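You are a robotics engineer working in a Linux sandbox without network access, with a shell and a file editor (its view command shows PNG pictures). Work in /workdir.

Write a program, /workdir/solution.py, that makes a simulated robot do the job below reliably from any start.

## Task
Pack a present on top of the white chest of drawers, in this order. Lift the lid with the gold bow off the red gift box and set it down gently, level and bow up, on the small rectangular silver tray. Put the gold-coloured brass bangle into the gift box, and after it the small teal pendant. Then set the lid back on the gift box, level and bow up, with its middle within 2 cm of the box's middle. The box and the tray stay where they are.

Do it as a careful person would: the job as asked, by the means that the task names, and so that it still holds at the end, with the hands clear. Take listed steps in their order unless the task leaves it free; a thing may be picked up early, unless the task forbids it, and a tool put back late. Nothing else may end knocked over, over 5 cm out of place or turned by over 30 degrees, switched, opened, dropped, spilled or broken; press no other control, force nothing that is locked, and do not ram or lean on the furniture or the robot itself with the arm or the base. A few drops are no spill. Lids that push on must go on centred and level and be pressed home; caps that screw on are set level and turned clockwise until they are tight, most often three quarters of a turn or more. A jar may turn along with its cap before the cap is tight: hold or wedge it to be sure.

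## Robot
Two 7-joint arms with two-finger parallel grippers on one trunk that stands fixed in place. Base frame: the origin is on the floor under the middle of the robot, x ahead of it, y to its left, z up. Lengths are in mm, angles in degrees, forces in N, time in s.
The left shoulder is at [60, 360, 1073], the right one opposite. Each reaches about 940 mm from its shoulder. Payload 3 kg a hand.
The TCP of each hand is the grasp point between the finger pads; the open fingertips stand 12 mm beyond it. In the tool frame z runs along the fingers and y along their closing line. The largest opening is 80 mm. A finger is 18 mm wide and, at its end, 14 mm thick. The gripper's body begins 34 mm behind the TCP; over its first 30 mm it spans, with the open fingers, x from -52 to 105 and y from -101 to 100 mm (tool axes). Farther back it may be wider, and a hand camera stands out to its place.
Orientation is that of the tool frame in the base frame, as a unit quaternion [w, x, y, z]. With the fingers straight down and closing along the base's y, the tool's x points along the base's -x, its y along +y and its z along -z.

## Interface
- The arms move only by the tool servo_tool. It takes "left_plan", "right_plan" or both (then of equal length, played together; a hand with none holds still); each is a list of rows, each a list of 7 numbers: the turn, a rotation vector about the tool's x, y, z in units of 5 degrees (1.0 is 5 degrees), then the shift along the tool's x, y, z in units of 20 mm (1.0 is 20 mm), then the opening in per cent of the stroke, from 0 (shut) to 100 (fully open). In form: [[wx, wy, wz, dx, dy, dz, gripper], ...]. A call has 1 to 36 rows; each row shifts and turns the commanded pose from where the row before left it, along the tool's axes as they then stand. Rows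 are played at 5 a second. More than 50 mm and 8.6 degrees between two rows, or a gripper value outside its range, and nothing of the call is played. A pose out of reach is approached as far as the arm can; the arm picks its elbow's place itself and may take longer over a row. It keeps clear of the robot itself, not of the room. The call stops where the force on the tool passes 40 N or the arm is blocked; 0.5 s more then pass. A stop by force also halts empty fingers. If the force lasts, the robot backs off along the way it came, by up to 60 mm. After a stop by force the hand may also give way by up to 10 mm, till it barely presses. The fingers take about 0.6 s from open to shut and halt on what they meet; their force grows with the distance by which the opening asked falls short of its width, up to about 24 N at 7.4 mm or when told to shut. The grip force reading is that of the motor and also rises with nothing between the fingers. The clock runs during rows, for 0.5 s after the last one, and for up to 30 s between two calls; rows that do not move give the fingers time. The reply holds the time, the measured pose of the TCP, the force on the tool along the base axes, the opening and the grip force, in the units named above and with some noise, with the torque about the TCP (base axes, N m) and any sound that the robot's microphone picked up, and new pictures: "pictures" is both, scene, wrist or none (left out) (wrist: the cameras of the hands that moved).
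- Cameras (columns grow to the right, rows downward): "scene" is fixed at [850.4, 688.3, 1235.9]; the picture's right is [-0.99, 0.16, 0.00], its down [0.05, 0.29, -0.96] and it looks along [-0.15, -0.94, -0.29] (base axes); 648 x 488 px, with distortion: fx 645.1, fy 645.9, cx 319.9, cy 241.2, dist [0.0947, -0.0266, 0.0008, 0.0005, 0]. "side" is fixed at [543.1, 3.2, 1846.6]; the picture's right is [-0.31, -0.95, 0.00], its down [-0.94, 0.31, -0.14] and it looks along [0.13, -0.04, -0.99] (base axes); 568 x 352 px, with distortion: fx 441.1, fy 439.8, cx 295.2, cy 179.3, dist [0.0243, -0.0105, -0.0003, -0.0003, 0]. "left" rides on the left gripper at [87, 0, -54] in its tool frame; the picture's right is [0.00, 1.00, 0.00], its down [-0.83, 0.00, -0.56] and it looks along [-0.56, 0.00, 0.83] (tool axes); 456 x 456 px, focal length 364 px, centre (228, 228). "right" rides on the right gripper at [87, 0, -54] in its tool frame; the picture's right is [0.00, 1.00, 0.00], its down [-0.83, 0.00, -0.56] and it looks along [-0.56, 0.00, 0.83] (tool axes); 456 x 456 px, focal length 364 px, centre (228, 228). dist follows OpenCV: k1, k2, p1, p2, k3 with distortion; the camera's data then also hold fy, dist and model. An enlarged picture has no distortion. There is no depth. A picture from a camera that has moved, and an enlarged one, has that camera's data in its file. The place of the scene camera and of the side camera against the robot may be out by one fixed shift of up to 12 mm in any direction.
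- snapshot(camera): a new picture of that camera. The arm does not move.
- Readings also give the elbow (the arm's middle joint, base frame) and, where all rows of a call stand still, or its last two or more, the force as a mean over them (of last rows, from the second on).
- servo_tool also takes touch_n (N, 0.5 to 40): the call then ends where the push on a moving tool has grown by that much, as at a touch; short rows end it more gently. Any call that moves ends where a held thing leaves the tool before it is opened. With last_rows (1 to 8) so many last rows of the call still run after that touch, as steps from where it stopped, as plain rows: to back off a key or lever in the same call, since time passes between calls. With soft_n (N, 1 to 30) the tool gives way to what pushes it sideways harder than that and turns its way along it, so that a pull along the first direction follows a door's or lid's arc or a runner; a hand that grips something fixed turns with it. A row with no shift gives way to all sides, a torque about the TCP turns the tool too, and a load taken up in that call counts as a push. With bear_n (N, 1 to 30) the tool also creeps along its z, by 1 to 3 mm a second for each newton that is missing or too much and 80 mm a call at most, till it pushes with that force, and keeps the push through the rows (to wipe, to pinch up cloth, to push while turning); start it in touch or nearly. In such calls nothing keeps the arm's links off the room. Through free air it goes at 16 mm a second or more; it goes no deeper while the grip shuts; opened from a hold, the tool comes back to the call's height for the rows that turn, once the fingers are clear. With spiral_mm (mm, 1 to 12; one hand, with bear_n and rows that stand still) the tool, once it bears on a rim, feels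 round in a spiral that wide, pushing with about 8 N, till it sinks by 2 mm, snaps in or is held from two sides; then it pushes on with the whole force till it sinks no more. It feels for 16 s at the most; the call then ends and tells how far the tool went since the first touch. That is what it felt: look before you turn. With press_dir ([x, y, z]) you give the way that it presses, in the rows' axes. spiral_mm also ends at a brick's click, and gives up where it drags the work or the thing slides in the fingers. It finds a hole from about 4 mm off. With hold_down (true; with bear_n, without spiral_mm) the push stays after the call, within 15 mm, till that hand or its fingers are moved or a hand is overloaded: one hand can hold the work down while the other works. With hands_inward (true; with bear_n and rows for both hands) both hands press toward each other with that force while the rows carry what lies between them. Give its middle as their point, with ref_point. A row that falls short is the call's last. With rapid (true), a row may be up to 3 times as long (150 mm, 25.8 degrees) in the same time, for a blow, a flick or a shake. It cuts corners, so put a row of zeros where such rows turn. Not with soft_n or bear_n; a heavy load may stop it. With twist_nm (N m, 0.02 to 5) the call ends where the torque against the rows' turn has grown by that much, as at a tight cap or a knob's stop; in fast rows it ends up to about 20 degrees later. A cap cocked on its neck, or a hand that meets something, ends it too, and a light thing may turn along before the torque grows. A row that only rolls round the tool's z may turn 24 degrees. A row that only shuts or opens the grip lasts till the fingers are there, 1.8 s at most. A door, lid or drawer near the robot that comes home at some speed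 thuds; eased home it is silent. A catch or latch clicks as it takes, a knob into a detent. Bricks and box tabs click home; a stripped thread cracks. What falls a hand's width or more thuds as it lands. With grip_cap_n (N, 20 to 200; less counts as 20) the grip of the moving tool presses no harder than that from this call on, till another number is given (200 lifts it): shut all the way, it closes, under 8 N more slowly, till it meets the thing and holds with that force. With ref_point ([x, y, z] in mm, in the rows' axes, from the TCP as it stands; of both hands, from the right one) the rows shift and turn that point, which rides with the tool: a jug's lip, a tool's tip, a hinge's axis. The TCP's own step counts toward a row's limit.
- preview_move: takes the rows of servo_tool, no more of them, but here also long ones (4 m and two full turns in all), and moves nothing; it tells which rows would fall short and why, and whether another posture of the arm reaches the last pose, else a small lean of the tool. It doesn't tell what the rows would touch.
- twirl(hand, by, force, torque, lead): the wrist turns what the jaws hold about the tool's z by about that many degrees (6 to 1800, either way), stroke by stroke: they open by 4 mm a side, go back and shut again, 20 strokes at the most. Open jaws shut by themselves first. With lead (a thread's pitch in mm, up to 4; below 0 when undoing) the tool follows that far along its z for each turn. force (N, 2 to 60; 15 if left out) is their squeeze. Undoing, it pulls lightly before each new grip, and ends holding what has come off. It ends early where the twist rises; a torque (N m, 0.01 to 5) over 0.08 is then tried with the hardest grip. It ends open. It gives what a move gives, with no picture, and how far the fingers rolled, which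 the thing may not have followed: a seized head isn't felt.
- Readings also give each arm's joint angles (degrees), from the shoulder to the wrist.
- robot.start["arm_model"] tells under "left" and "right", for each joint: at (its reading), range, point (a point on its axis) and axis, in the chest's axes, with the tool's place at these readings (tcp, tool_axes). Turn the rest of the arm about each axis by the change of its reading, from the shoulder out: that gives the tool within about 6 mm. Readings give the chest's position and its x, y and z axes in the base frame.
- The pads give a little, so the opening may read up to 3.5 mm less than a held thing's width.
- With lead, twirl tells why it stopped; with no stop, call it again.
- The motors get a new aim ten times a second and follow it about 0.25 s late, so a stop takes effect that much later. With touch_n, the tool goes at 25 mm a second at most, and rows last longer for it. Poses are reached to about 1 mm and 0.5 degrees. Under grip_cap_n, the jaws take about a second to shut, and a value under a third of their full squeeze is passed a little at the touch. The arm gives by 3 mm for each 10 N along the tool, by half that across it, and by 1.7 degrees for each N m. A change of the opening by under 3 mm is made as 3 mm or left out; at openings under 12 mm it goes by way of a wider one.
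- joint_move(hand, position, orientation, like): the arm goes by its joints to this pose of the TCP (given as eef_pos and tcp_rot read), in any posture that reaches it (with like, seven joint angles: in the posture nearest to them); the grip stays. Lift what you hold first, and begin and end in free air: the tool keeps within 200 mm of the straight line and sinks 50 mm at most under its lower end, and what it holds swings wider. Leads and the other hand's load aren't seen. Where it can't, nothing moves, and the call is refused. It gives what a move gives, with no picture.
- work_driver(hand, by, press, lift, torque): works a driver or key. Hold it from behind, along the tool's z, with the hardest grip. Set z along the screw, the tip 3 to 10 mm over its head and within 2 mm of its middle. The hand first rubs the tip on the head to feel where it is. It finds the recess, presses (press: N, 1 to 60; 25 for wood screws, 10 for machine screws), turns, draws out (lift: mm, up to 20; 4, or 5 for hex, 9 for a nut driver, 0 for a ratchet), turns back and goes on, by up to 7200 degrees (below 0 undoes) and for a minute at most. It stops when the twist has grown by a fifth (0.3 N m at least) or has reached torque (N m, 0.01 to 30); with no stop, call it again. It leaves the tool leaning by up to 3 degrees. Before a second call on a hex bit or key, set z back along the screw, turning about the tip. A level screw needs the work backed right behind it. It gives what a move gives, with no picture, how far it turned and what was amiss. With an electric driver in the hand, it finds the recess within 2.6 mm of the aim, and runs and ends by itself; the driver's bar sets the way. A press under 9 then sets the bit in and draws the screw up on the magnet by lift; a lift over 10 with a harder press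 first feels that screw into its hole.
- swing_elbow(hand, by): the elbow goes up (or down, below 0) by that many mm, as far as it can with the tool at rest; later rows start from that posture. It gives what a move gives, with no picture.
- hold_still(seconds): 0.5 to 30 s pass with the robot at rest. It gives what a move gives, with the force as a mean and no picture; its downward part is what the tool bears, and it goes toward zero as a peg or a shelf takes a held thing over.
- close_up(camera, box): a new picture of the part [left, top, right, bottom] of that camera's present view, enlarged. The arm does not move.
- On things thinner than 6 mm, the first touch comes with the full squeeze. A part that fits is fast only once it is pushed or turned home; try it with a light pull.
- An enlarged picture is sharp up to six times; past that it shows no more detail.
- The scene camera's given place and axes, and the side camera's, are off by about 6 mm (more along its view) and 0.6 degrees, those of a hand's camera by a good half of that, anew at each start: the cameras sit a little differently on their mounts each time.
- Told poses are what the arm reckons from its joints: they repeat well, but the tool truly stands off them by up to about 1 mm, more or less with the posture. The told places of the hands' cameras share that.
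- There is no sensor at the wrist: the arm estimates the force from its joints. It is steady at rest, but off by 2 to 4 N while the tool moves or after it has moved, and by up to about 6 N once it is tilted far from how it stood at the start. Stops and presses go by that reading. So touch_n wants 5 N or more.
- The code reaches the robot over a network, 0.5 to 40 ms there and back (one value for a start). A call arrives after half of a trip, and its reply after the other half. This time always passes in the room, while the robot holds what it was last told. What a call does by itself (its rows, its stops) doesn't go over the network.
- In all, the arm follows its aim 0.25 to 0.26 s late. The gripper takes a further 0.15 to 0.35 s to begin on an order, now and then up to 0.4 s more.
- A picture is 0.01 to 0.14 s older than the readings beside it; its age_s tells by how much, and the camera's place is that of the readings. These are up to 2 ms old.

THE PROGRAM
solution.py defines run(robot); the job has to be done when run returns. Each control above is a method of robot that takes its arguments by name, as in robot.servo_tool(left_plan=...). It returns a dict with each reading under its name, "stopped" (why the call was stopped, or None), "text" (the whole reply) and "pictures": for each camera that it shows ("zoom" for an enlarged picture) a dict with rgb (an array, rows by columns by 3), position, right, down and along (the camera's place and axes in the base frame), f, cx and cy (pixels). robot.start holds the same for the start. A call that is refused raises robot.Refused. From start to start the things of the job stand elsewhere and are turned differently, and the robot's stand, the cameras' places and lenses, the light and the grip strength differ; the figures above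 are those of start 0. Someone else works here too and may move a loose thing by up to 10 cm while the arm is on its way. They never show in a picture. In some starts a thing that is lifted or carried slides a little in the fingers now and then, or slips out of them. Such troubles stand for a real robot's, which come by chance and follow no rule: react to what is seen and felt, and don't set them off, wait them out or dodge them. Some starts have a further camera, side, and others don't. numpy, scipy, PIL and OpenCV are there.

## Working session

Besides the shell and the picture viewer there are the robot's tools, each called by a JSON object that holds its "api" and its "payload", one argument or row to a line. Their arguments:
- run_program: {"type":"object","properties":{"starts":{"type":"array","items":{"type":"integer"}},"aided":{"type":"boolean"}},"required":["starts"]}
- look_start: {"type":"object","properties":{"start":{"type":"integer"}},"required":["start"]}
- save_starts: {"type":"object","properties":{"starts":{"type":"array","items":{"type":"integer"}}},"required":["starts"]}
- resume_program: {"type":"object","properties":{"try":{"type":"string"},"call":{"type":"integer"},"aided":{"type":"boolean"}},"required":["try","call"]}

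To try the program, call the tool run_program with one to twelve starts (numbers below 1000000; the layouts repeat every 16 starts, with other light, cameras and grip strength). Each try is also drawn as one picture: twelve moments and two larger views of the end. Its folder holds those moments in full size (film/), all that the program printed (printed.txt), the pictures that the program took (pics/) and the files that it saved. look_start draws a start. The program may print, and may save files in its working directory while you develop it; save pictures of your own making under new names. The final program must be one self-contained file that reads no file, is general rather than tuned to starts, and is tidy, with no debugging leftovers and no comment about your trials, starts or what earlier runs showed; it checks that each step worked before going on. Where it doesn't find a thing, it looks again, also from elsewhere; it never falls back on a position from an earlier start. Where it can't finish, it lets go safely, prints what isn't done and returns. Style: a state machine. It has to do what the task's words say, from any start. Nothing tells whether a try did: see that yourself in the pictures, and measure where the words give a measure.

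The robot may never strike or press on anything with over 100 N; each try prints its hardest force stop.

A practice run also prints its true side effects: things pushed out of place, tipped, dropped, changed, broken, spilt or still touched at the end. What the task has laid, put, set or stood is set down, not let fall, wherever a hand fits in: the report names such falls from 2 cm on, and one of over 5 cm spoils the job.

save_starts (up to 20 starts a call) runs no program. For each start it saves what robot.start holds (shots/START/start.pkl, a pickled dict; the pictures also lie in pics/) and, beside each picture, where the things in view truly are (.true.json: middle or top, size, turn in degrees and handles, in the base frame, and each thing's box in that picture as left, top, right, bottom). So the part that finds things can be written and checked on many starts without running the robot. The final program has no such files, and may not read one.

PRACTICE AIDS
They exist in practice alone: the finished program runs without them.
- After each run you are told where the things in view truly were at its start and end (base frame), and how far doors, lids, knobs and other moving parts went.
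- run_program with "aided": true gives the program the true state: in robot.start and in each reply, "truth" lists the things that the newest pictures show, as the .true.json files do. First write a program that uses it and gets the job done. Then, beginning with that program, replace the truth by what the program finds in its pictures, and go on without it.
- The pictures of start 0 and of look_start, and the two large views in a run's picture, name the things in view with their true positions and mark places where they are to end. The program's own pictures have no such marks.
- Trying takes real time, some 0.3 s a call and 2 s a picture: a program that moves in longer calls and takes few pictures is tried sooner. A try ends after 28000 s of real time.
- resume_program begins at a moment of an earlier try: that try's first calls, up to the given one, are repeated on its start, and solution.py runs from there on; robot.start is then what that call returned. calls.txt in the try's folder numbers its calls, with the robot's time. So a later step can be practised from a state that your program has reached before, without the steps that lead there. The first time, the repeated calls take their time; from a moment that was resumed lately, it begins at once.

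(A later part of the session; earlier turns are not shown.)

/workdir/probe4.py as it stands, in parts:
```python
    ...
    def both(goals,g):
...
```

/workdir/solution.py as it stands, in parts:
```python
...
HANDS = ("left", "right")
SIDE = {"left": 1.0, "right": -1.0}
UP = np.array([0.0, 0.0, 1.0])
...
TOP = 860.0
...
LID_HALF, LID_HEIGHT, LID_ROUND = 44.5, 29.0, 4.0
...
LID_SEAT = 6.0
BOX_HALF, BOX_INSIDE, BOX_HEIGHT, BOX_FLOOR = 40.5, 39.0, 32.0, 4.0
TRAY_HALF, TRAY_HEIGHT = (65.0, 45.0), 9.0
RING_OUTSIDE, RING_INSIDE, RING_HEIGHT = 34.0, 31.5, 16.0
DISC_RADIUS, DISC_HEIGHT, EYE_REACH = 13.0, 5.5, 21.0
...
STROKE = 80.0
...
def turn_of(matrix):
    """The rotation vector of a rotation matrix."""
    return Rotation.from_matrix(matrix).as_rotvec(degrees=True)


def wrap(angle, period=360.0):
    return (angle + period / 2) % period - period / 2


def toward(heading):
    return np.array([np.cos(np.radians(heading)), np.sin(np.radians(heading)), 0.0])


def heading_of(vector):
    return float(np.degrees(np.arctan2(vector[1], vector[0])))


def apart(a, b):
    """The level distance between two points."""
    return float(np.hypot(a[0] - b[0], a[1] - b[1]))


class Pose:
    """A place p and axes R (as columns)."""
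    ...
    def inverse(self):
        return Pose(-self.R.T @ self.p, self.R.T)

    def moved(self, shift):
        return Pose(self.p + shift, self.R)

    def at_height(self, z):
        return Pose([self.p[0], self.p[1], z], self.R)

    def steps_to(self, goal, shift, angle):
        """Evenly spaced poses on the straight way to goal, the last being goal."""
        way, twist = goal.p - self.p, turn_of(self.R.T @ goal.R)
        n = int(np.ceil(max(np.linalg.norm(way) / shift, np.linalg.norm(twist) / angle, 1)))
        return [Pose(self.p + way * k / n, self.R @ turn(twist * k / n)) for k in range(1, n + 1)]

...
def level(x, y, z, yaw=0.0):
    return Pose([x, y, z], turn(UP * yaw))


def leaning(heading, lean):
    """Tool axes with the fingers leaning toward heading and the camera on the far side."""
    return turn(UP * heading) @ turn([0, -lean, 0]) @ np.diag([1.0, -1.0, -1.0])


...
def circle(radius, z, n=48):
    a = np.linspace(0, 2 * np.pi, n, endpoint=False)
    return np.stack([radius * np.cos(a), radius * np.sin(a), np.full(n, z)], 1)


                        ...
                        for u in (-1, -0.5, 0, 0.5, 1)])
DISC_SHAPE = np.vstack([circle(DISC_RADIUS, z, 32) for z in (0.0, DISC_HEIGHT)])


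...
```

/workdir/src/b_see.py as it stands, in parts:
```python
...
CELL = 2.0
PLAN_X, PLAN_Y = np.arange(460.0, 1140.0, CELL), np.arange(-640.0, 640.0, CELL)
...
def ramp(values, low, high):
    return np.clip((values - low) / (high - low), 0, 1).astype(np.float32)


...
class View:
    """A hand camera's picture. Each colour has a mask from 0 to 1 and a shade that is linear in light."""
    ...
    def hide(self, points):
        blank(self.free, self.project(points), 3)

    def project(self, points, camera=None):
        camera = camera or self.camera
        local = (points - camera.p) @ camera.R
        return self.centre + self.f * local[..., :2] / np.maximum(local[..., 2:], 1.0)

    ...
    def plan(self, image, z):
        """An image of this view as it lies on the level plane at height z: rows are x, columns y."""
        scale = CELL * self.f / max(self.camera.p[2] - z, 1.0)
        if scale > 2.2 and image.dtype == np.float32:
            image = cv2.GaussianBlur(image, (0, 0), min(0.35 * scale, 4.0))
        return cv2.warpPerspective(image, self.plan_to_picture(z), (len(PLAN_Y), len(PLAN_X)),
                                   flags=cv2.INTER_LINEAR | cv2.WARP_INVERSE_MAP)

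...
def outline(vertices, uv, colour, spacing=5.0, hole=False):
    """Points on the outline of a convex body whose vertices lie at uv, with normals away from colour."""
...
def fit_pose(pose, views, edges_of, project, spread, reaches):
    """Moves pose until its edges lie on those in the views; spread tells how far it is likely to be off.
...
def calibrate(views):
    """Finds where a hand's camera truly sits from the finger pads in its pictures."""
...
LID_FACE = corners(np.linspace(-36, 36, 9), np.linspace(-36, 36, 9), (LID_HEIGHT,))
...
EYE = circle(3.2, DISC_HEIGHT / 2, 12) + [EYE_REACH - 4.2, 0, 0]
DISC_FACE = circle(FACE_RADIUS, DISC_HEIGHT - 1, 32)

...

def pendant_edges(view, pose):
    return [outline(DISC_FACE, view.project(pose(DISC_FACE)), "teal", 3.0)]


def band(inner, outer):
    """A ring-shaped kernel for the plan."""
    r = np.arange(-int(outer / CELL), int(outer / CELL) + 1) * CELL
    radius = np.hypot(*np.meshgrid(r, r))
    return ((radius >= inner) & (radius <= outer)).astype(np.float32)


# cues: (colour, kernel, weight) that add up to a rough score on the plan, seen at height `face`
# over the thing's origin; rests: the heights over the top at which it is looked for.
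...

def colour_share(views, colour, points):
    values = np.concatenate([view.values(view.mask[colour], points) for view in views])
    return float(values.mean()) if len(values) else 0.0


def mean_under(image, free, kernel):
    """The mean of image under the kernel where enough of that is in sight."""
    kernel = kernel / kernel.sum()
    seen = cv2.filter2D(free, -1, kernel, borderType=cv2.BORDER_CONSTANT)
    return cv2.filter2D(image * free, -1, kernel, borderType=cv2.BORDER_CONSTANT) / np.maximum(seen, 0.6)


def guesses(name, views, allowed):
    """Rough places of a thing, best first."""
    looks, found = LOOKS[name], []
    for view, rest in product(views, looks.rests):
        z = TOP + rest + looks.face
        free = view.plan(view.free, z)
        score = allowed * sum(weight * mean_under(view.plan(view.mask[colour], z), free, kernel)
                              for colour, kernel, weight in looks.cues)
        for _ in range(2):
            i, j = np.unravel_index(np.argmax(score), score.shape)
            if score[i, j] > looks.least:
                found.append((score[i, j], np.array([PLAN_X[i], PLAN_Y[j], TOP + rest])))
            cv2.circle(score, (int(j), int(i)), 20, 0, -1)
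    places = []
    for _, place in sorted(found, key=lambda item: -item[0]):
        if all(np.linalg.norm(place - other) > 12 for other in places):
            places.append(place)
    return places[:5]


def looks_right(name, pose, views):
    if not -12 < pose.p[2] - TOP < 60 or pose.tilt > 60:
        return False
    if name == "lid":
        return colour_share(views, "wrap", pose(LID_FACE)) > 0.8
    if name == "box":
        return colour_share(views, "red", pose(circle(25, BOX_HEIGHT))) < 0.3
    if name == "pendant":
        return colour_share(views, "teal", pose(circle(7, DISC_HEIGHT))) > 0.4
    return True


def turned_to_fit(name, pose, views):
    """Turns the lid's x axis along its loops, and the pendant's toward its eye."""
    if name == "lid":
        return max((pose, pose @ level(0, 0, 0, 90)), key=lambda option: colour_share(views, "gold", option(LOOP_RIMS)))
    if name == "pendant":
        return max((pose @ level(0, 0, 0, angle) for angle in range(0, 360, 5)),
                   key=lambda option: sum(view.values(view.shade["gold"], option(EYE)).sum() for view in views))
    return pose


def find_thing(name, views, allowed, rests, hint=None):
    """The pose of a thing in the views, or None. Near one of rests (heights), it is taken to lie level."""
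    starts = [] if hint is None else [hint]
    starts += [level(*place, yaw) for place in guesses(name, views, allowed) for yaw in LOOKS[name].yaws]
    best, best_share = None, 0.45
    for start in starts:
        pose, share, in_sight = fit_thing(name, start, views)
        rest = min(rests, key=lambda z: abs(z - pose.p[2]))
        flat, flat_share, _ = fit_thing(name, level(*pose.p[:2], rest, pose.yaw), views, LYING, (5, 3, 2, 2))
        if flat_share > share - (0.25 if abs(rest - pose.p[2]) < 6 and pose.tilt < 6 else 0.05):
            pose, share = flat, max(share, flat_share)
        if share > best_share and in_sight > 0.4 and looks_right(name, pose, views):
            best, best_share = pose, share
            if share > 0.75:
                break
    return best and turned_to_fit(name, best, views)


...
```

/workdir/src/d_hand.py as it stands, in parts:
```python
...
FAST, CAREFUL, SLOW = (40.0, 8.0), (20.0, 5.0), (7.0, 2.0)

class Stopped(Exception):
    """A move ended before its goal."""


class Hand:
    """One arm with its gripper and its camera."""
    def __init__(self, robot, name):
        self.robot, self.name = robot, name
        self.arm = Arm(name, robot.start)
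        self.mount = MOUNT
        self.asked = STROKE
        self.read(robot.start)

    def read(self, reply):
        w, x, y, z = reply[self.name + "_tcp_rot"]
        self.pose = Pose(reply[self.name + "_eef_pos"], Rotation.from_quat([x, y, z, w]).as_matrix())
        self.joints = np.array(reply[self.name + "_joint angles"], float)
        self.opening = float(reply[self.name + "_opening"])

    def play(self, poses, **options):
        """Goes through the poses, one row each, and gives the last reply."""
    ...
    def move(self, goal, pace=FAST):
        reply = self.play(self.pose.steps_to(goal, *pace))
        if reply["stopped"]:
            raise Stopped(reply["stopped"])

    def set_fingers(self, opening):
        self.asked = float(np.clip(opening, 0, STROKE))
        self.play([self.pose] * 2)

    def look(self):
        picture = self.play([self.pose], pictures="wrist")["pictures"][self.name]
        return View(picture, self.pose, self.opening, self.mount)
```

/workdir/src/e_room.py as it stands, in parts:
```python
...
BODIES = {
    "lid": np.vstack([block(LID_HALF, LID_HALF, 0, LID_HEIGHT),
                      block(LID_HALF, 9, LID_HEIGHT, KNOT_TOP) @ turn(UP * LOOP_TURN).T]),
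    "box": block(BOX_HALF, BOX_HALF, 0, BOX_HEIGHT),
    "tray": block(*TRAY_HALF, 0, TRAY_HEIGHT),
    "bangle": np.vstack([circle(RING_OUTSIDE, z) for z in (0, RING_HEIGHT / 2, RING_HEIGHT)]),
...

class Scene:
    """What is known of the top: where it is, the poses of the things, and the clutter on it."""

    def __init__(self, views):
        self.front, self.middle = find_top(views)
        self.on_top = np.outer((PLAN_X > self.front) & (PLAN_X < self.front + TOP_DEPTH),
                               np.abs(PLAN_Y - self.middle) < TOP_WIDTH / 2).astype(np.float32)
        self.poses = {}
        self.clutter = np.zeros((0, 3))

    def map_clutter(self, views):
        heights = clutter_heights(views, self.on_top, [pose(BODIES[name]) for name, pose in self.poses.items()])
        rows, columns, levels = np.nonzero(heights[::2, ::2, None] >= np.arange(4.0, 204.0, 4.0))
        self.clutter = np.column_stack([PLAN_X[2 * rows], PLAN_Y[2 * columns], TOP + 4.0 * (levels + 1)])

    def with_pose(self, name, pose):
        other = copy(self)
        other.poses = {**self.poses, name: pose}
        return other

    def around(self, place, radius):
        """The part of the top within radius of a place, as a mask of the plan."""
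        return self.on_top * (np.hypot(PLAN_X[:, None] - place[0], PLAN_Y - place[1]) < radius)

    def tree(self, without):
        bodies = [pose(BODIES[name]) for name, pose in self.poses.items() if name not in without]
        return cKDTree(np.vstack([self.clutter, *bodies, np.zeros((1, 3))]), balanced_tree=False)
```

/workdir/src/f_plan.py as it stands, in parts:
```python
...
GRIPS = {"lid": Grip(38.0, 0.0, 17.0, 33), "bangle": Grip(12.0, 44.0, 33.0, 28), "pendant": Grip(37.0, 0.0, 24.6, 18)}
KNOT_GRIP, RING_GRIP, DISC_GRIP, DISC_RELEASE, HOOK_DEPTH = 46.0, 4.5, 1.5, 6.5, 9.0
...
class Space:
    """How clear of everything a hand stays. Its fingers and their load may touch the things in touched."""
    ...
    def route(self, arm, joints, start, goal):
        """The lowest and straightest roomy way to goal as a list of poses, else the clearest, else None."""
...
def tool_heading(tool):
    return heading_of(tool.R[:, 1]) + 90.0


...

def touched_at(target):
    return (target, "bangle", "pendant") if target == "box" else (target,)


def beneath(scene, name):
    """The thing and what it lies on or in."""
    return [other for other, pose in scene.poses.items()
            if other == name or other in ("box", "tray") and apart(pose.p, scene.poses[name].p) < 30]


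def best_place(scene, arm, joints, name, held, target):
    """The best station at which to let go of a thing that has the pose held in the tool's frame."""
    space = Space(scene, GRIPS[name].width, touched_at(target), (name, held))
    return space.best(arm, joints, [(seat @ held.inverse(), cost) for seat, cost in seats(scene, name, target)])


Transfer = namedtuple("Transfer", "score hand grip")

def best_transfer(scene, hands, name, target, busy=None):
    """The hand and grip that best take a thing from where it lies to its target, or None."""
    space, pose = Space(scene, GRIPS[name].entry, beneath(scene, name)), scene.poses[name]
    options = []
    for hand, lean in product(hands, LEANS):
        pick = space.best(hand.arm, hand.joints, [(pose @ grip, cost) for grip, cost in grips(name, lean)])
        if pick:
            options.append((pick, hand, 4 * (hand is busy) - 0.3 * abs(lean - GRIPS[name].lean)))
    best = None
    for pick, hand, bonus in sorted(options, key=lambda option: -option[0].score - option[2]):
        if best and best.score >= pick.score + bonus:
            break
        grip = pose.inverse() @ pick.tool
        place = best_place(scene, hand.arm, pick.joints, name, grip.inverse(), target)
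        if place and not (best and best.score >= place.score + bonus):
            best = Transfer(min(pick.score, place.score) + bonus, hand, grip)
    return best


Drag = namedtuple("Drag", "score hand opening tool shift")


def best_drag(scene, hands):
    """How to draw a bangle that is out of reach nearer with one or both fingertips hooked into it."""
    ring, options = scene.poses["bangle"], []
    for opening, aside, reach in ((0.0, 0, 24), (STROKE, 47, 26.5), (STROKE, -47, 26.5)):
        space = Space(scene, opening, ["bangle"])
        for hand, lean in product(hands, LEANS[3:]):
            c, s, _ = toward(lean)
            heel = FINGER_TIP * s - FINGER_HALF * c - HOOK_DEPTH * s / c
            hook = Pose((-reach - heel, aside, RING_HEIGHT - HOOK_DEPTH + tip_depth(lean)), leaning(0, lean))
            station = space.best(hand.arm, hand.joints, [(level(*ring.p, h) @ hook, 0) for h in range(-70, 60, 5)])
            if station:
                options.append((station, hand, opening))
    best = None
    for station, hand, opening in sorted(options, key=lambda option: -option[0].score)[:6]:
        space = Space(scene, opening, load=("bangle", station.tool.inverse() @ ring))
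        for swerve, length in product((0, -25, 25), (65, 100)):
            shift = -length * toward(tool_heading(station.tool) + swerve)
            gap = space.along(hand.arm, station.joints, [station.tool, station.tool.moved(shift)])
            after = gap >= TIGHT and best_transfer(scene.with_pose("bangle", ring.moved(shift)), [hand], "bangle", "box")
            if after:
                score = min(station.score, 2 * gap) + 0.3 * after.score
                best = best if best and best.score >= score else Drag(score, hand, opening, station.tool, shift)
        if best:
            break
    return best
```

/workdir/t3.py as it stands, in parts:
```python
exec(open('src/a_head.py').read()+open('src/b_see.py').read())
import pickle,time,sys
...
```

```bash
cd /workdir && python3 - <<'E'
s=open('src/f_plan.py').read()
s=s.replace('''Transfer = namedtuple("Transfer", "score hand grip")''','''# A hand, its pose in the thing's frame and its opening on the way in; for a drag, the shift.
Plan = namedtuple("Plan", "score hand grip opening shift")''')
s=s.replace("best = Transfer(min(pick.score, place.score) + bonus, hand, grip)","best = Plan(min(pick.score, place.score) + bonus, hand, grip, GRIPS[name].entry, None)")
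s=s.replace('''Drag = namedtuple("Drag", "score hand opening tool shift")


''','')
s=s.replace('''                score = min(station.score, 2 * gap) + 0.3 * after.score
                best = best if best and best.score >= score else Drag(score, hand, opening, station.tool, shift)''','''                plan = Plan(0.7 * min(station.score, 2 * gap) + 0.3 * after.score,
                            hand, ring.inverse() @ station.tool, opening, shift)
                best = best if best and best.score >= plan.score else plan''')
s=s.replace('''def touched_at(target)''','''def vantages(tool, back, rise):
    """Tool poses behind and over tool from which to look at its place, with their costs."""
    return [(tool.moved(UP * (rise + more) - (back - less) * toward(tool_heading(tool))), 0.3 * more + 0.4 * less)
            for more in (0, 12, 25, 40, 60) for less in (0, 15, 30)]


def touched_at(target)''')
open('src/f_plan.py','w').write(s)

s=open('src/b_see.py').read()
a=s.index('def pendant_edges'); b=s.index('def band(')
s=s[:a]+'''def pendant_edges(view, pose):
    return [outline(DISC_FACE, view.project(pose(DISC_FACE)), "teal", 3.0)]


def pendant_back_edges(view, pose):
    return [outline(DISC_SHAPE, view.project(pose(DISC_SHAPE)), "gold", 3.0)]


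'''+s[b:]
s=s.replace("DISC_FACE =","DISC_SHAPE = np.vstack([circle(DISC_RADIUS, z, 32) for z in (0.0, DISC_HEIGHT)])\nDISC_FACE =",1)
a=s.index('# cues: (colour'); b=s.index('def colour_share')
s=s[:a]+'''# cues: (colour, kernel, weight), which add up to a rough score on the plan at each of the heights over
# the top; tests: (colour, points, least share, most share); spread: how far a rough pose may be off.
Looks = namedtuple("Looks", "edges cues least face heights yaws tests spread")
LOOSE, LEVEL, LYING = (10, 10, 10, 8, 8, 15), (10, 10, 6, 0.02, 0.02, 15), (10, 10, 0.05, 0.02, 0.02, 15)
LOOKS = {
    "lid": Looks(lid_edges, [("red", band(20, 44), 1.0), ("gold", band(0, 12), 0.4)], 0.6, LID_HEIGHT,
                 (LID_SEAT, 28.0), (0, 22, 45, 67), [("wrap", LID_FACE, 0.8, 1)], LOOSE),
    "box": Looks(box_edges, [("rim", band(38, 54), 4.0), ("red", band(0, 32), -4.0)], 0.2, BOX_HEIGHT - 4,
                 (0.0,), (0, 15, 30, 45, 60, 75), [("red", circle(25, BOX_HEIGHT), 0, 0.3)], LYING),
    "bangle": Looks(bangle_edges, [("gold", band(29, 36), 1.5), ("gold", band(0, 22), -1.0),
                                   ("gold", band(42, 48), -1.0)], 0.25, RING_HEIGHT / 2,
                    (0.0, 14.0, 30.0), (0,), [], LOOSE),
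    "pendant": Looks(pendant_edges, [("teal", band(0, 10), 1.0), ("teal", band(16, 22), -2.0)], 0.4, DISC_HEIGHT,
                     (0.0, 30.0), (0,), [("teal", circle(7, DISC_HEIGHT), 0.4, 1)], LEVEL),
    "pendant's back": Looks(pendant_back_edges, [("gold", band(0, 11), 1.0), ("gold", band(17, 23), -2.0)], 0.5,
                            DISC_HEIGHT, (0.0,), (0,), [("gold", circle(7, DISC_HEIGHT), 0.5, 1),
                                                        ("gold", circle(19, DISC_HEIGHT), 0, 0.25)], LYING),
}


def fit_thing(name, pose, views, spread, reaches=(12, 8, 5, 3, 2, 2)):
    return fit_pose(pose, views, LOOKS[name].edges, lambda view, at, points: view.project(at(points)),
                    spread, reaches)


'''+s[b:]
s=s.replace("for view, rest in product(views, looks.rests):\n        z = TOP + rest + looks.face","for view, height in product(views, looks.heights):\n        z = TOP + height + looks.face").replace("PLAN_Y[j], TOP + rest])","PLAN_Y[j], TOP + height])")
a=s.index('def looks_right'); b=s.index('def turned_to_fit')
s=s[:a]+'''def looks_right(name, pose, views):
    return (-12 < pose.p[2] - TOP < 60 and pose.tilt < 60
            and all(least <= colour_share(views, colour, pose(points)) <= most
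                    for colour, points, least, most in LOOKS[name].tests))


'''+s[b:]
s=s.replace('''    if name == "pendant":
        return max((pose @''','''    if name.startswith("pendant"):
        return max((pose @''')
a=s.index('def find_thing'); 
s=s[:a]+'''def starts_for(name, views, allowed, hint):
    if hint:
        yield hint
    for place in guesses(name, views, allowed):
        yield from (level(*place, yaw) for yaw in LOOKS[name].yaws)


def find_thing(name, views, allowed, rest_at, hint=None):
    """The pose of a thing in the views, or None. It is taken to lie level at the height that rest_at gives
    for its place, unless the views speak against that."""
    best, best_share = None, 0.45
    for start in starts_for(name, views, allowed, hint):
        pose, share, in_sight = fit_thing(name, start, views, LOOKS[name].spread)
        rest = rest_at(pose.p)
        flat, flat_share, _ = fit_thing(name, level(*pose.p[:2], rest, pose.yaw), views, LYING, (5, 3, 2, 2))
        if flat_share > share - (0.25 if abs(rest - pose.p[2]) < 6 and pose.tilt < 6 else 0.05):
            pose, share = flat, max(share, flat_share)
        if share > best_share and in_sight > 0.4 and looks_right(name, pose, views):
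            best, best_share = pose, share
            if share > 0.7:
                break
    return best and turned_to_fit(name, best, views)


def find_tray(views, allowed):
    """The tray: a rounded rectangle of its size with a busy rim and no colour inside."""
    z, margin = TOP + TRAY_HEIGHT - 2, 44
    window = tuple(slice(max(k.min() - margin, 0), k.max() + margin) for k in np.nonzero(allowed))
    busy, colour, seen = np.zeros((3, *allowed[window].shape), np.float32)
    for view in views:
        flat = np.log(view.plan(view.light, z)[window] + 0.1)
        free = cv2.erode(view.plan(view.free, z)[window], np.ones((3, 3)))
        busy += free * ramp(np.hypot(cv2.Sobel(flat, -1, 1, 0), cv2.Sobel(flat, -1, 0, 1)), 0.15, 0.9)
        colour += free * np.maximum(view.plan(view.mask["wrap"], z)[window], ramp(-flat, 0.95, 1.3))
        seen += free
    busy, colour, free = busy / np.maximum(seen, 1), colour / np.maximum(seen, 1), np.minimum(seen, 1)
    r = np.arange(-margin, margin + 1) * CELL
    x, y = np.meshgrid(r, r, indexing="ij")
    best, best_score = None, 0.25
    for yaw in range(0, 180, 4):
        c, s, _ = toward(yaw)
        u, v = np.abs(c * x + s * y) - TRAY_HALF[0], np.abs(c * y - s * x) - TRAY_HALF[1]
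        ends, sides, edge = (np.abs(u + 3) < 4) & (v < -6), (np.abs(v + 3) < 4) & (u < -6), np.maximum(u, v)
        score = allowed[window] * (np.minimum(mean_under(busy, free, ends), mean_under(busy, free, sides))
                                   - mean_under(busy, free, np.abs(edge - 9) < 3)
                                   - mean_under(colour, free, edge < -14))
        i, j = np.unravel_index(np.argmax(score), score.shape)
        if score[i, j] > best_score:
            best, best_score = level(PLAN_X[window[0]][i], PLAN_Y[window[1]][j], TOP, yaw), score[i, j]
            best.score = best_score
    return best
'''
s=s.replace("    kernel = kernel / kernel.sum()\n","    kernel = (kernel / kernel.sum()).astype(np.float32)\n")
open('src/b_see.py','w').write(s)

s=open('src/e_room.py').read()
s=s.replace('''    def tree(self, without):''','''    def rest(self, name, place):
        """The height at which a thing lies level at a place."""
        def within(other, half):
            pose = self.poses.get(other)
            return other != name and pose is not None and np.all(np.abs(pose.inverse()(place)[:2]) < half)

        if name == "lid":
            return TOP + (LID_SEAT if within("box", 15) else TRAY_HEIGHT if within("tray", 30) else 0)
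        if name == "box":
            return TOP
        if within("lid", LID_HALF):
            return self.poses["lid"].p[2] + LID_HEIGHT
        return TOP + (BOX_FLOOR if within("box", BOX_INSIDE) or within("tray", TRAY_HALF) else 0)

    def locate(self, name, views, radius=np.inf):
        """Looks for a thing in the views, within radius of where it was, and notes its pose. Gives that or None."""
        old = self.poses.get(name)
        allowed = self.on_top
        if old is not None:
            allowed = allowed * (np.hypot(PLAN_X[:, None] - old.p[0], PLAN_Y - old.p[1]) < radius)
        if not allowed.any():
            return None
        if name == "tray":
            pose = find_tray(views, allowed)
        else:
            pose = find_thing(name, views, allowed, lambda place: self.rest(name, place), old)
        if name == "pendant":
            self.face_down = pose is None
            pose = pose or find_thing("pendant's back", views, allowed, lambda place: self.rest(name, place))
        if pose is not None:
            period, last = SYMMETRY[name], old.yaw if old else 0.0
            pose = self.poses[name] = pose @ level(0, 0, 0, period * round(wrap(last - pose.yaw) / period))
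        return pose

    def holds(self, target, name):
        """Whether a thing, as last seen, is where it belongs on or in its target."""
        if name not in self.poses or target not in self.poses:
            return False
        pose, off = self.poses[name], apart(self.poses[name].p, self.poses[target].p)
        height = pose.p[2] - TOP
        if target == "tray":
            return off < 18 and pose.tilt < 7 and height < TRAY_HEIGHT + 7
        if name == "lid":
            return off < 10 and pose.tilt < 4 and height < LID_SEAT + 6
        if name == "bangle":
            return off < 12 and pose.tilt < 15 and height < BOX_FLOOR + 9
        return off < BOX_INSIDE and height < BOX_HEIGHT - 8

    def tree(self, without):''')
a=s.index('    def around(self'); b=s.index('    def rest(self')
s=s[:a]+s[b:]
s=s.replace('''        self.poses = {}
''','''        self.poses, self.face_down = {}, False
''')
s=s.replace('''

class Scene:''','''SYMMETRY = {"lid": 180.0, "box": 90.0, "tray": 180.0, "bangle": 0.1, "pendant": 360.0}


class Scene:''')
open('src/e_room.py','w').write(s)

s=open('src/d_hand.py').read()
s=s.replace('''    def set_fingers''','''    def lower(self, goal, beyond=0.0):
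        """Feels its way to goal and up to `beyond` lower, slowly at the end. Tells whether it touched."""
        end = goal.moved(-UP * beyond)
        near = goal.moved(UP * min(5.0, self.pose.p[2] - goal.p[2]))
        poses = self.pose.steps_to(near, 5.0, 2.0) + near.steps_to(end, 2.0, 2.0)
        return bool(self.play(poses, touch_n=6.0)["stopped"])

    def rise(self, by):
        self.move(self.pose.moved(UP * by), SLOW)

    def set_fingers''')
s=s.replace('''class Stopped(Exception):
    """A move ended before its goal."""''','''class Setback(Exception):
    """A move was cut short, or there is no clear way for it."""''').replace("raise Stopped","raise Setback")
open('src/d_hand.py','w').write(s)
E
cat > src/g_job.py <<'E'


# ---------------------------------------------------------------- the job

STEPS = (("lid", "tray"), ("bangle", "box"), ("pendant", "box"), ("lid", "box"))
STEP_NAMES = ("the lid onto the tray", "the bangle into the box", "the pendant into the box", "the lid onto the box")
MOST_TRIES, MOST_STATES = 10, 250
CARRY_HEIGHT = TOP + BOX_HEIGHT + 8.0
HOVER = 26.0


def parked(hand):
    return Pose([560, SIDE[hand.name] * 450, TOP + 290], leaning(0, 35))


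def survey_poses(hand):
    return [Pose([650, SIDE[hand.name] * y, TOP + 385], leaning(0, 45)) for y in (450, 260, 70)]


class Packer:
    """The state machine. Each state is a method that gives the next state, or None at the end."""

    def __init__(self, robot):
        self.robot = robot
        self.hands = [Hand(robot, name) for name in HANDS]
        self.hand = None        # the hand that is out over the top
        self.scene = None
        self.step = self.tries = self.searches = self.misses = 0
        self.plan = None
        self.held = None        # the pose of the thing in the hand, in the tool's frame
        self.taken_from = None

    @property
    def name(self):
        return STEPS[self.step][0]

    @property
    def target(self):
        return STEPS[self.step][1]

    def run(self):
        state = self.unfold
        for _ in range(MOST_STATES):
            try:
                state = state()
            except (Setback, self.robot.Refused) as why:
                print("Setback:", why)
                state = self.recover
            if state is None:
                return
        self.give_up()

    # ------------------------------------------------------------ states

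    def unfold(self):
        """Turns both cameras to the far side, outward round, and finds where they truly sit."""
        for hand in self.hands:
            side = SIDE[hand.name]
            hand.move(Pose([580, side * 300, TOP + 320], leaning(90 * side, 0)))
            hand.move(Pose([600, side * 380, TOP + 340], leaning(0, 15)))
        return self.survey

    def survey(self):
        """Pictures the whole top from above and finds the things and the clutter on it."""
        self.use(None)
        views = []
        for hand in self.hands:
            own = []
            hand.set_fingers(STROKE)
            for pose in survey_poses(hand):
                hand.move(pose)
                own.append(hand.look())
            hand.move(parked(hand))
            if self.scene is None:
                hand.mount = calibrate([hand.first_view, *own])
            views += own
        scene = self.scene = self.scene or Scene(views)
        if "box" in scene.poses and not scene.holds("box", "lid"):
            scene.locate("box", views, 150)
        for name in ("tray", "lid", "bangle", "pendant"):
            covered = name == "tray" and scene.holds("tray", "lid") or name != "lid" and scene.holds("box", name)
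            if not covered and not scene.locate(name, views):
                scene.poses.pop(name, None)
        self.note_closed_box()
        scene.map_clutter(views)
        return self.choose

    def choose(self):
        """Picks the step that is due, and a hand and grip for it."""
        scene, step = self.scene, self.due_step()
        if step == len(STEPS):
            return self.finish
        if step != self.step:
            self.step, self.tries, self.searches = step, 0, 0
        self.tries += 1
        if self.tries > MOST_TRIES:
            return self.give_up
        if self.name not in scene.poses or self.target not in scene.poses:
            return self.search
        self.plan = best_transfer(scene, self.hands, self.name, self.target, self.hand)
        if self.name == "bangle" and (self.plan is None or self.plan.score < 0):
            drag = best_drag(scene, self.hands)
            if drag and (self.plan is None or drag.score > self.plan.score + 12):
                self.plan = drag
        if self.plan is None:
            print("No clear way to take the", self.name)
            self.tries += 3
            return self.survey
        return self.approach

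    def approach(self):
        """Looks at the thing from near by, and again from right over it."""
        self.use(self.plan.hand)
        self.hand.set_fingers(self.plan.opening)
        for close in (False, True):
            before = self.scene.poses[self.name]
            tool = before @ self.plan.grip
            if close:
                self.travel(tool.moved(UP * HOVER), beneath(self.scene, self.name))
            else:
                self.travel_to_best(vantages(tool, 45, 55))
            closed = self.scene.holds("box", "lid")
            pose = self.scene.locate(self.name, [self.hand.look()], 140)
            if pose is None:
                return self.search
            if closed and self.step == 0:
                self.scene.poses["box"] = level(*pose.p[:2], TOP, pose.yaw)
            if apart(pose.p, before.p) > 12 or np.linalg.norm(turn_of(pose.R @ before.R.T)) > 16:
                return self.choose
        return self.grasp if self.plan.shift is None else self.draw_nearer

    def draw_nearer(self):
        """Hooks a fingertip into the bangle and slides it to where it can be gripped."""
        self.reach_down()
        self.hand.move(self.hand.pose.moved(self.plan.shift), SLOW)
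        self.hand.move(self.hand.pose.moved(-3 * self.plan.shift / np.linalg.norm(self.plan.shift)), SLOW)
        self.scene.poses["bangle"] = self.scene.poses["bangle"].moved(self.plan.shift)
        self.hand.rise(HOVER)
        return self.choose

    def grasp(self):
        """Grips the thing and lifts it just clear of the box's rim."""
        hand, pose, grip = self.hand, self.scene.poses[self.name], GRIPS[self.name]
        self.reach_down()
        hand.set_fingers(grip.squeeze)
        if not -4 < hand.opening - grip.width < (10 if self.name == "pendant" else 5):
            hand.set_fingers(grip.entry)
            raise Setback(f"the fingers missed the {self.name}")
        self.taken_from = pose
        self.held, self.misses = hand.pose.inverse() @ pose, 0
        hand.rise(max(CARRY_HEIGHT - pose.p[2], 15.0))
        return self.carry if self.still_held(hand.look()) else self.recover

    def carry(self):
        """Brings the thing to just short of its target, and looks at both."""
        place = self.placement()
        if place is None or self.misses > 4:
            return self.put_back
        before = self.scene.poses[self.target]
        thing = place.tool @ self.held
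        back, rise = (100 if self.name == "lid" else 85), CARRY_HEIGHT - thing.p[2] + 14 * min(self.misses, 2)
        self.travel_to_best(vantages(place.tool, back + 12 * self.misses, rise))
        view = self.hand.look()
        if not self.still_held(view):
            return self.recover
        view.hide((self.hand.pose @ self.held)(BODIES[self.name]))
        pose = self.scene.locate(self.target, [view], 140)
        if pose is None or apart(pose.p, before.p) > 15:
            self.misses += 1
            return self.carry
        for name in ("bangle", "pendant")[:self.step - 1]:
            self.follow_box(name, before, view)
        return self.set_down

    def set_down(self):
        """Lowers the thing onto its seat, and lets go only if it got there."""
        hand = self.hand
        for close in (False, True):
            place = self.placement()
            if place is None:
                return self.put_back
            over = place.tool.moved(UP * (CARRY_HEIGHT - (place.tool @ self.held).p[2]))
            if close:
                hand.move(over, SLOW)
            else:
                self.travel(over, touched_at(self.target))
                if not self.still_held(hand.look()):
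                    return self.recover
        hand.lower(place.tool, 0.0 if self.name == "pendant" else 5.0)
        if hand.pose.p[2] - place.tool.p[2] > (5.0 if self.name == "lid" else 9.0):
            self.misses += 1
            raise Setback(f"the {self.name} stopped short of its seat")
        self.let_go()
        return self.check

    def check(self):
        """Looks whether the thing lies where it was put."""
        self.travel_to_best(vantages(self.hand.pose, 45, 20))
        view, box = self.hand.look(), self.scene.poses["box"]
        if self.name != "lid" and self.scene.locate("box", [view], 30) and self.name == "pendant":
            self.follow_box("bangle", box, view)
        return self.choose if self.scene.locate(self.name, [view], 140) else self.search

    def put_back(self):
        """Returns the thing to where it came from, so as to look at everything anew."""
        self.return_thing()
        return self.survey

    def recover(self):
        """After a setback: gets clear, and goes on with the thing in the hand or looks for it."""
        self.tries += 1
        if self.scene is None or self.tries > MOST_TRIES + 4:
            return self.give_up
        if self.hand is None:
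            return self.survey
        hand = self.hand
        if self.held is not None and self.still_held(hand.look()):
            hand.rise(max(CARRY_HEIGHT - (hand.pose @ self.held).p[2], 3.0))
            self.misses += 1
            return self.carry
        if self.held is not None:
            print("Lost the", self.name)
            self.scene.poses[self.name] = level(*(hand.pose @ self.held).p[:2], TOP)
            self.held = None
            hand.set_fingers(GRIPS[self.name].entry)
        hand.rise(float(np.clip(TOP + 95 - hand.pose.p[2], 0, 70)))
        return self.search

    def search(self):
        """Looks for a missing thing: where it was, then from above, then closely all over the top."""
        scene = self.scene
        name = self.name if self.target in scene.poses or self.name not in scene.poses else self.target
        self.searches += 1
        if name in scene.poses and self.peer(name, scene.poses[name].p):
            self.searches = 0
            return self.choose
        if self.searches == 1:
            return self.survey
        places = [scene.poses[other].p for other in ("box", "tray") if other in scene.poses]
        places += [np.array([scene.front + x, scene.middle + y, TOP])
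                   for y in (0, -170, 170, -340, 340) for x in (90, 230, 370)]
        scene.poses.pop(name, None)
        if any(self.peer(name, place) for place in places):
            self.searches = 0
            self.note_closed_box()
            return self.choose
        print("Can't find the", name)
        return self.give_up

    def finish(self):
        self.use(None)
        print("The present is packed.")

    def give_up(self):
        """Sets down what is held, withdraws and tells what is left."""
        for action in (self.return_thing, self.let_go, lambda: self.use(None)):
            try:
                action()
            except (Setback, self.robot.Refused) as why:
                print("Setback:", why)
        print("Not done:", "; ".join(STEP_NAMES[self.step:]))

    # ------------------------------------------------------------ what the states share

    def due_step(self):
        """The first step whose result is not there. The lid's stay on the tray counts once it was seen."""
        holds = self.scene.holds
        if self.step == 0 and not holds("tray", "lid"):
            return 0
        due = next((k for k in (1, 2, 3) if not holds(STEPS[k][1], STEPS[k][0])), len(STEPS))
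        return 0 if due < 3 and holds("box", "lid") else due

    def note_closed_box(self):
        """At the outset the box is hidden under its lid."""
        poses = self.scene.poses
        if "box" not in poses and "lid" in poses:
            poses["box"] = level(*poses["lid"].p[:2], TOP, poses["lid"].yaw)
            poses["lid"] = poses["box"].moved(UP * LID_SEAT)

    def follow_box(self, name, box_before, view):
        """Moves a packed thing along with the box, and takes its pose from the view if it shows there."""
        poses = self.scene.poses
        poses[name] = poses[name].moved(poses["box"].p - box_before.p)
        self.scene.locate(name, [view], 25)

    def use(self, hand):
        """Parks the hand that is out, unless it is the one wanted."""
        if self.hand not in (None, hand):
            self.travel(parked(self.hand))
        self.hand = hand

    def space(self, touched=()):
        return Space(self.scene, self.hand.opening, touched, self.held and (self.name, self.held))

    def travel(self, goal, touched=()):
        hand = self.hand
        way = self.space(touched).route(hand.arm, hand.joints, hand.pose, goal)
        if way is None:
            raise Setback("no clear way")
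        for pose in way:
            hand.move(pose, FAST if self.held is None else CAREFUL)

    def travel_to_best(self, options):
        station = self.space().best(self.hand.arm, self.hand.joints, options)
        if station is None:
            raise Setback("no clear place to look from")
        self.travel(station.tool)

    def peer(self, name, place):
        """Looks closely at a place with the hand that gets there best. Tells whether the thing showed."""
        space, stations = Space(self.scene, STROKE), []
        for hand in self.hands:
            bearing = heading_of(place - hand.arm.shoulder)
            options = [(Pose([*place[:2], TOP + height] - back * toward(bearing + swerve), leaning(bearing + swerve, lean)),
                        0.2 * (110 - height) + 0.2 * abs(back - 40) - 8 * (hand is self.hand))
                       for swerve, lean, height, back in product((0, -25), (30, 40), (110, 90), (40, 90))]
            stations.append((space.best(hand.arm, hand.joints, options), hand))
        station, hand = max(stations, key=lambda item: item[0].score if item[0] else -np.inf)
        if station is None:
            return False
        self.use(hand)
        self.travel(station.tool)
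        hand.set_fingers(STROKE)
        return self.scene.locate(name, [hand.look()]) is not None

    def reach_down(self):
        """Lowers the fingers to the planned grip. For the flat pendant they feel for the surface under it."""
        hand, tool = self.hand, self.scene.poses[self.name] @ self.plan.grip
        hand.move(tool.at_height(hand.pose.p[2]), SLOW)
        touched = hand.lower(tool, 7.0 if self.name == "pendant" else 0.0)
        if hand.pose.p[2] - tool.p[2] > 2.5:
            raise Setback(f"the fingers met something over the {self.name}")
        if touched:
            hand.rise(DISC_GRIP)

    def still_held(self, view):
        """Whether the thing shows in the fingers; notes how it sits there now."""
        hand = self.hand
        looks = "pendant's back" if self.name == "pendant" and self.scene.face_down else self.name
        spread = (4, 4, 1, 0.02, 0.02, 0.02) if self.name == "pendant" else (4, 4, 4, 4, 4, 5)
        if abs(hand.opening - hand.asked) < 4:
            return False
        pose, share, _ = fit_thing(looks, hand.pose @ self.held, [view], spread)
        if share < 0.6:
            wide = fit_thing(looks, pose, [view], LOOKS[looks].spread, (30, 22, 16, 12, 8, 5, 3, 2, 2))
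            pose, share, _ = max((pose, share, 0), wide, key=lambda fit: fit[1])
        if share > 0.35:
            self.held = hand.pose.inverse() @ pose
        return True

    def placement(self):
        return best_place(self.scene, self.hand.arm, self.hand.joints, self.name, self.held, self.target)

    def return_thing(self):
        if self.held is not None:
            tool = self.taken_from @ self.held.inverse()
            self.travel(tool.moved(UP * max(CARRY_HEIGHT - self.taken_from.p[2], 10)), ("box", "tray"))
            self.hand.lower(tool, 5.0)
            self.let_go()

    def let_go(self):
        """Frees the thing and lifts the fingers off it. Inside the bangle they have little room to open."""
        if self.held is None:
            return
        hand = self.hand
        self.scene.poses[self.name], self.held = hand.pose @ self.held, None
        if self.name == "pendant":
            hand.set_fingers(hand.opening + 5)
            hand.rise(3.0)
            hand.set_fingers(15.0)
        else:
            hand.set_fingers(GRIPS[self.name].entry)
        hand.rise(HOVER + 6)


def run(robot):
    Packer(robot).run()
E
python3 - <<'E'
s=open('/workdir/src/d_hand.py').read()
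s=s.replace('''        self.read(robot.start)
''','''        self.read(robot.start)
        self.first_view = View(robot.start["pictures"][name], self.pose, self.opening)
''')
open('/workdir/src/d_hand.py','w').write(s)
E
cat > rec.py <<'E'


import builtins as _b, traceback as _tb, time as _t
_LOG = open("trace.txt", "w")


def _note(*a):
    _b.print(*a, file=_LOG, flush=True)


def print(*a):
    _note("PRINT", *a)
    _b.print(*a)


class _Recorder:
    def __init__(self, robot):
        self._r, self.start, self.Refused = robot, robot.start, robot.Refused
        self.log = [("start", {}, robot.start)]

    def __getattr__(self, name):
        def call(**kw):
            reply = getattr(self._r, name)(**kw)
            self.log.append((name, kw, reply))
            h = "left" if "left_plan" in kw else "right"
            _note("      #%d %s t=%.0f n=%d %s op %.1f F%s q%s %s%s" % (
                len(self.log) - 1, h[0], reply["time_s"], len(kw[h + "_plan"]), reply[h + "_eef_pos"], reply[h + "_opening"],
                [round(x) for x in reply[h + "_ft_force"]], [round(x) for x in reply[h + "_joint angles"]],
                "PIC " if reply.get("pictures") else "", "STOP " + reply["stopped"] if reply["stopped"] else ""))
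            if reply.get("truth") and reply.get("pictures"):
                _note("        truth", [(t["name"].split()[-1], t.get("centre"), t.get("yaw"), t.get("foot_top_z")) for t in reply["truth"]
                                 if t["name"] in ("box lid", "gift box", "brass bangle", "teal resin pendant")])
            return reply
        return call


def _wrap(cls, name, after):
    f = getattr(cls, name)

    def g(self, *a, **k):
        if after is None:
            _note("STATE", name, self.step)
        r = f(self, *a, **k)
        if after:
            _note("   ", name, after(self, a, r))
        return r
    setattr(cls, name, g)


for _n in "survey choose approach draw_nearer grasp carry set_down check put_back recover search finish give_up".split():
    _wrap(Packer, _n, None)
_fits = []
_fit0 = fit_thing


def fit_thing(*a):
    r = _fit0(*a)
    _fits.append(r)
    return r


def _last(n=2):
    out = "nfit %d " % len(_fits) + " | ".join("%s %.2f %.2f" % f for f in _fits[-n:])
    _fits.clear()
    return out


_wrap(Scene, "locate", lambda s, a, r: "%s -> %s   %s" % (a[0], r, _last()))
_wrap(Packer, "still_held", lambda s, a, r: "%s held %s   %s" % (r, s.held.p.round(1), _last()))
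_bt = best_transfer


def best_transfer(scene, hands, name, *a):
    r = _bt(scene, hands, name, *a)
    t = r and scene.poses[name] @ r.grip
    _note("    plan", name, r and "%s score %.0f lean %.0f head %.0f" % (r.hand.name, r.score, 180 - t.tilt, wrap(tool_heading(t))))
    return r


def run(robot):
    import pickle
    r = _Recorder(robot)
    p = Packer(r)
    try:
        p.run()
    except Exception:
        _note(_tb.format_exc())
        raise
    finally:
        pickle.dump(r.log, open("log.pkl", "wb"))
E
cat > build.sh <<'E'
#!/bin/bash
cd /workdir
if [ "$1" = final ]; then cat src/*.py > solution.py; else cat src/*.py rec.py > solution.py; fi
python3 -m py_compile solution.py && wc -l solution.py
E
chmod +x build.sh && ./build.sh
```

```text
1497 solution.py
```

{"api": "run_program", "payload": {
  "starts": [19],
  "aided": true
}}

```text
start 19: the program ran to its end; ended at 608 s after 463 calls; force stops 0; side effects: none; picture: runs/008_start19/film.png
truly, at the start (base frame, mm): box lid middle [799.0, -73.0, 892.0], turned -180.0 degrees; silver tray top [749.0, 65.0, 864.0], turned -170.0 degrees; brass bangle middle [834.0, -181.0, 868.0], turned -166.0 degrees; gift box middle [799.0, -73.0, 876.0], turned -180.0 degrees; teal resin pendant middle [668.0, -106.0, 863.0], turned -39.0 degrees; kitchen scale tare button middle [634.0, 175.0, 879.0], slid to -0.0 (shut 0.0, open 2.0); rubber stamp middle [670.0, -298.0, 899.0], turned -90.0 degrees; kitchen scale middle [720.0, 230.0, 869.0], turned -90.0 degrees; ink pad middle [720.0, -418.0, 868.0], turned -90.0 degrees; silver display tray middle [749.0, 65.0, 864.0], turned -170.0 degrees; bottom left small parts cabinet drawer middle [965.0, 45.0, 1160.0], slid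 to 0.0 (shut 0.0, open 125.0); middle left small parts cabinet drawer middle [965.0, 45.0, 1257.0], slid to 0.0 (shut 0.0, open 125.0)
truly, at the end (base frame, mm): box lid middle [752.0, 61.0, 895.0], turned -158.0 degrees; silver tray top [749.0, 65.0, 864.0], turned -170.0 degrees; brass bangle middle [800.0, -77.0, 872.0], turned 160.0 degrees; gift box middle [798.0, -75.0, 876.0], turned -180.0 degrees; teal resin pendant middle [802.0, -75.0, 867.0], turned -75.0 degrees; ink pad middle [720.0, -418.0, 868.0], turned -90.0 degrees; rubber stamp middle [670.0, -298.0, 899.0], turned -90.0 degrees; kitchen scale middle [720.0, 230.0, 869.0], turned -90.0 degrees; kitchen scale tare button middle [634.0, 175.0, 879.0], slid to -0.0 (shut 0.0, open 2.0)
truly, parts that move: kitchen scale tare button slides from 0 (shut) to 2 (open) mm: -0 at the start, -0 to -0 on the way, -0 at the end; bottom left small parts cabinet drawer slides from 0 (shut) to 125 (open) mm: 0 at the start, 0 to 0 on the way, 0 at the end; middle left small parts cabinet drawer slides from 0 (shut) to 125 (open) mm: 0 at the start, 0 to 0 on the way, 0 at the end; bottom right small parts cabinet drawer slides from 0 (shut) to 125 (open) mm: 0 at the start, 0 to 0 on the way, 0 at the end; middle right small parts cabinet drawer slides from 0 (shut) to 125 (open) mm: 0 at the start, 0 to 0 on the way, 0 at the end; bottom third small parts cabinet drawer slides from 0 (shut) to 125 (open) mm: 0 at the start, 0 to 0 on the way, 0 at the end; middle third small parts cabinet drawer slides from 0 (shut) to 125 (open) mm: 0 at the start, 0 to 0 on the way, 0 at the end; top right small parts cabinet drawer slides from 0 (shut) to 125 (open) mm: 0 at the start, 0 to 0 on the way, 0 at the end
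Setback: the lid stopped short of its seat
Setback: no clear way
Setback: the lid stopped short of its seat
Setback: the lid stopped short of its seat
Setback: the lid stopped short of its seat
Setback: the lid stopped short of its seat
Setback: the lid stopped short of its seat
Not done: the lid onto the box
```

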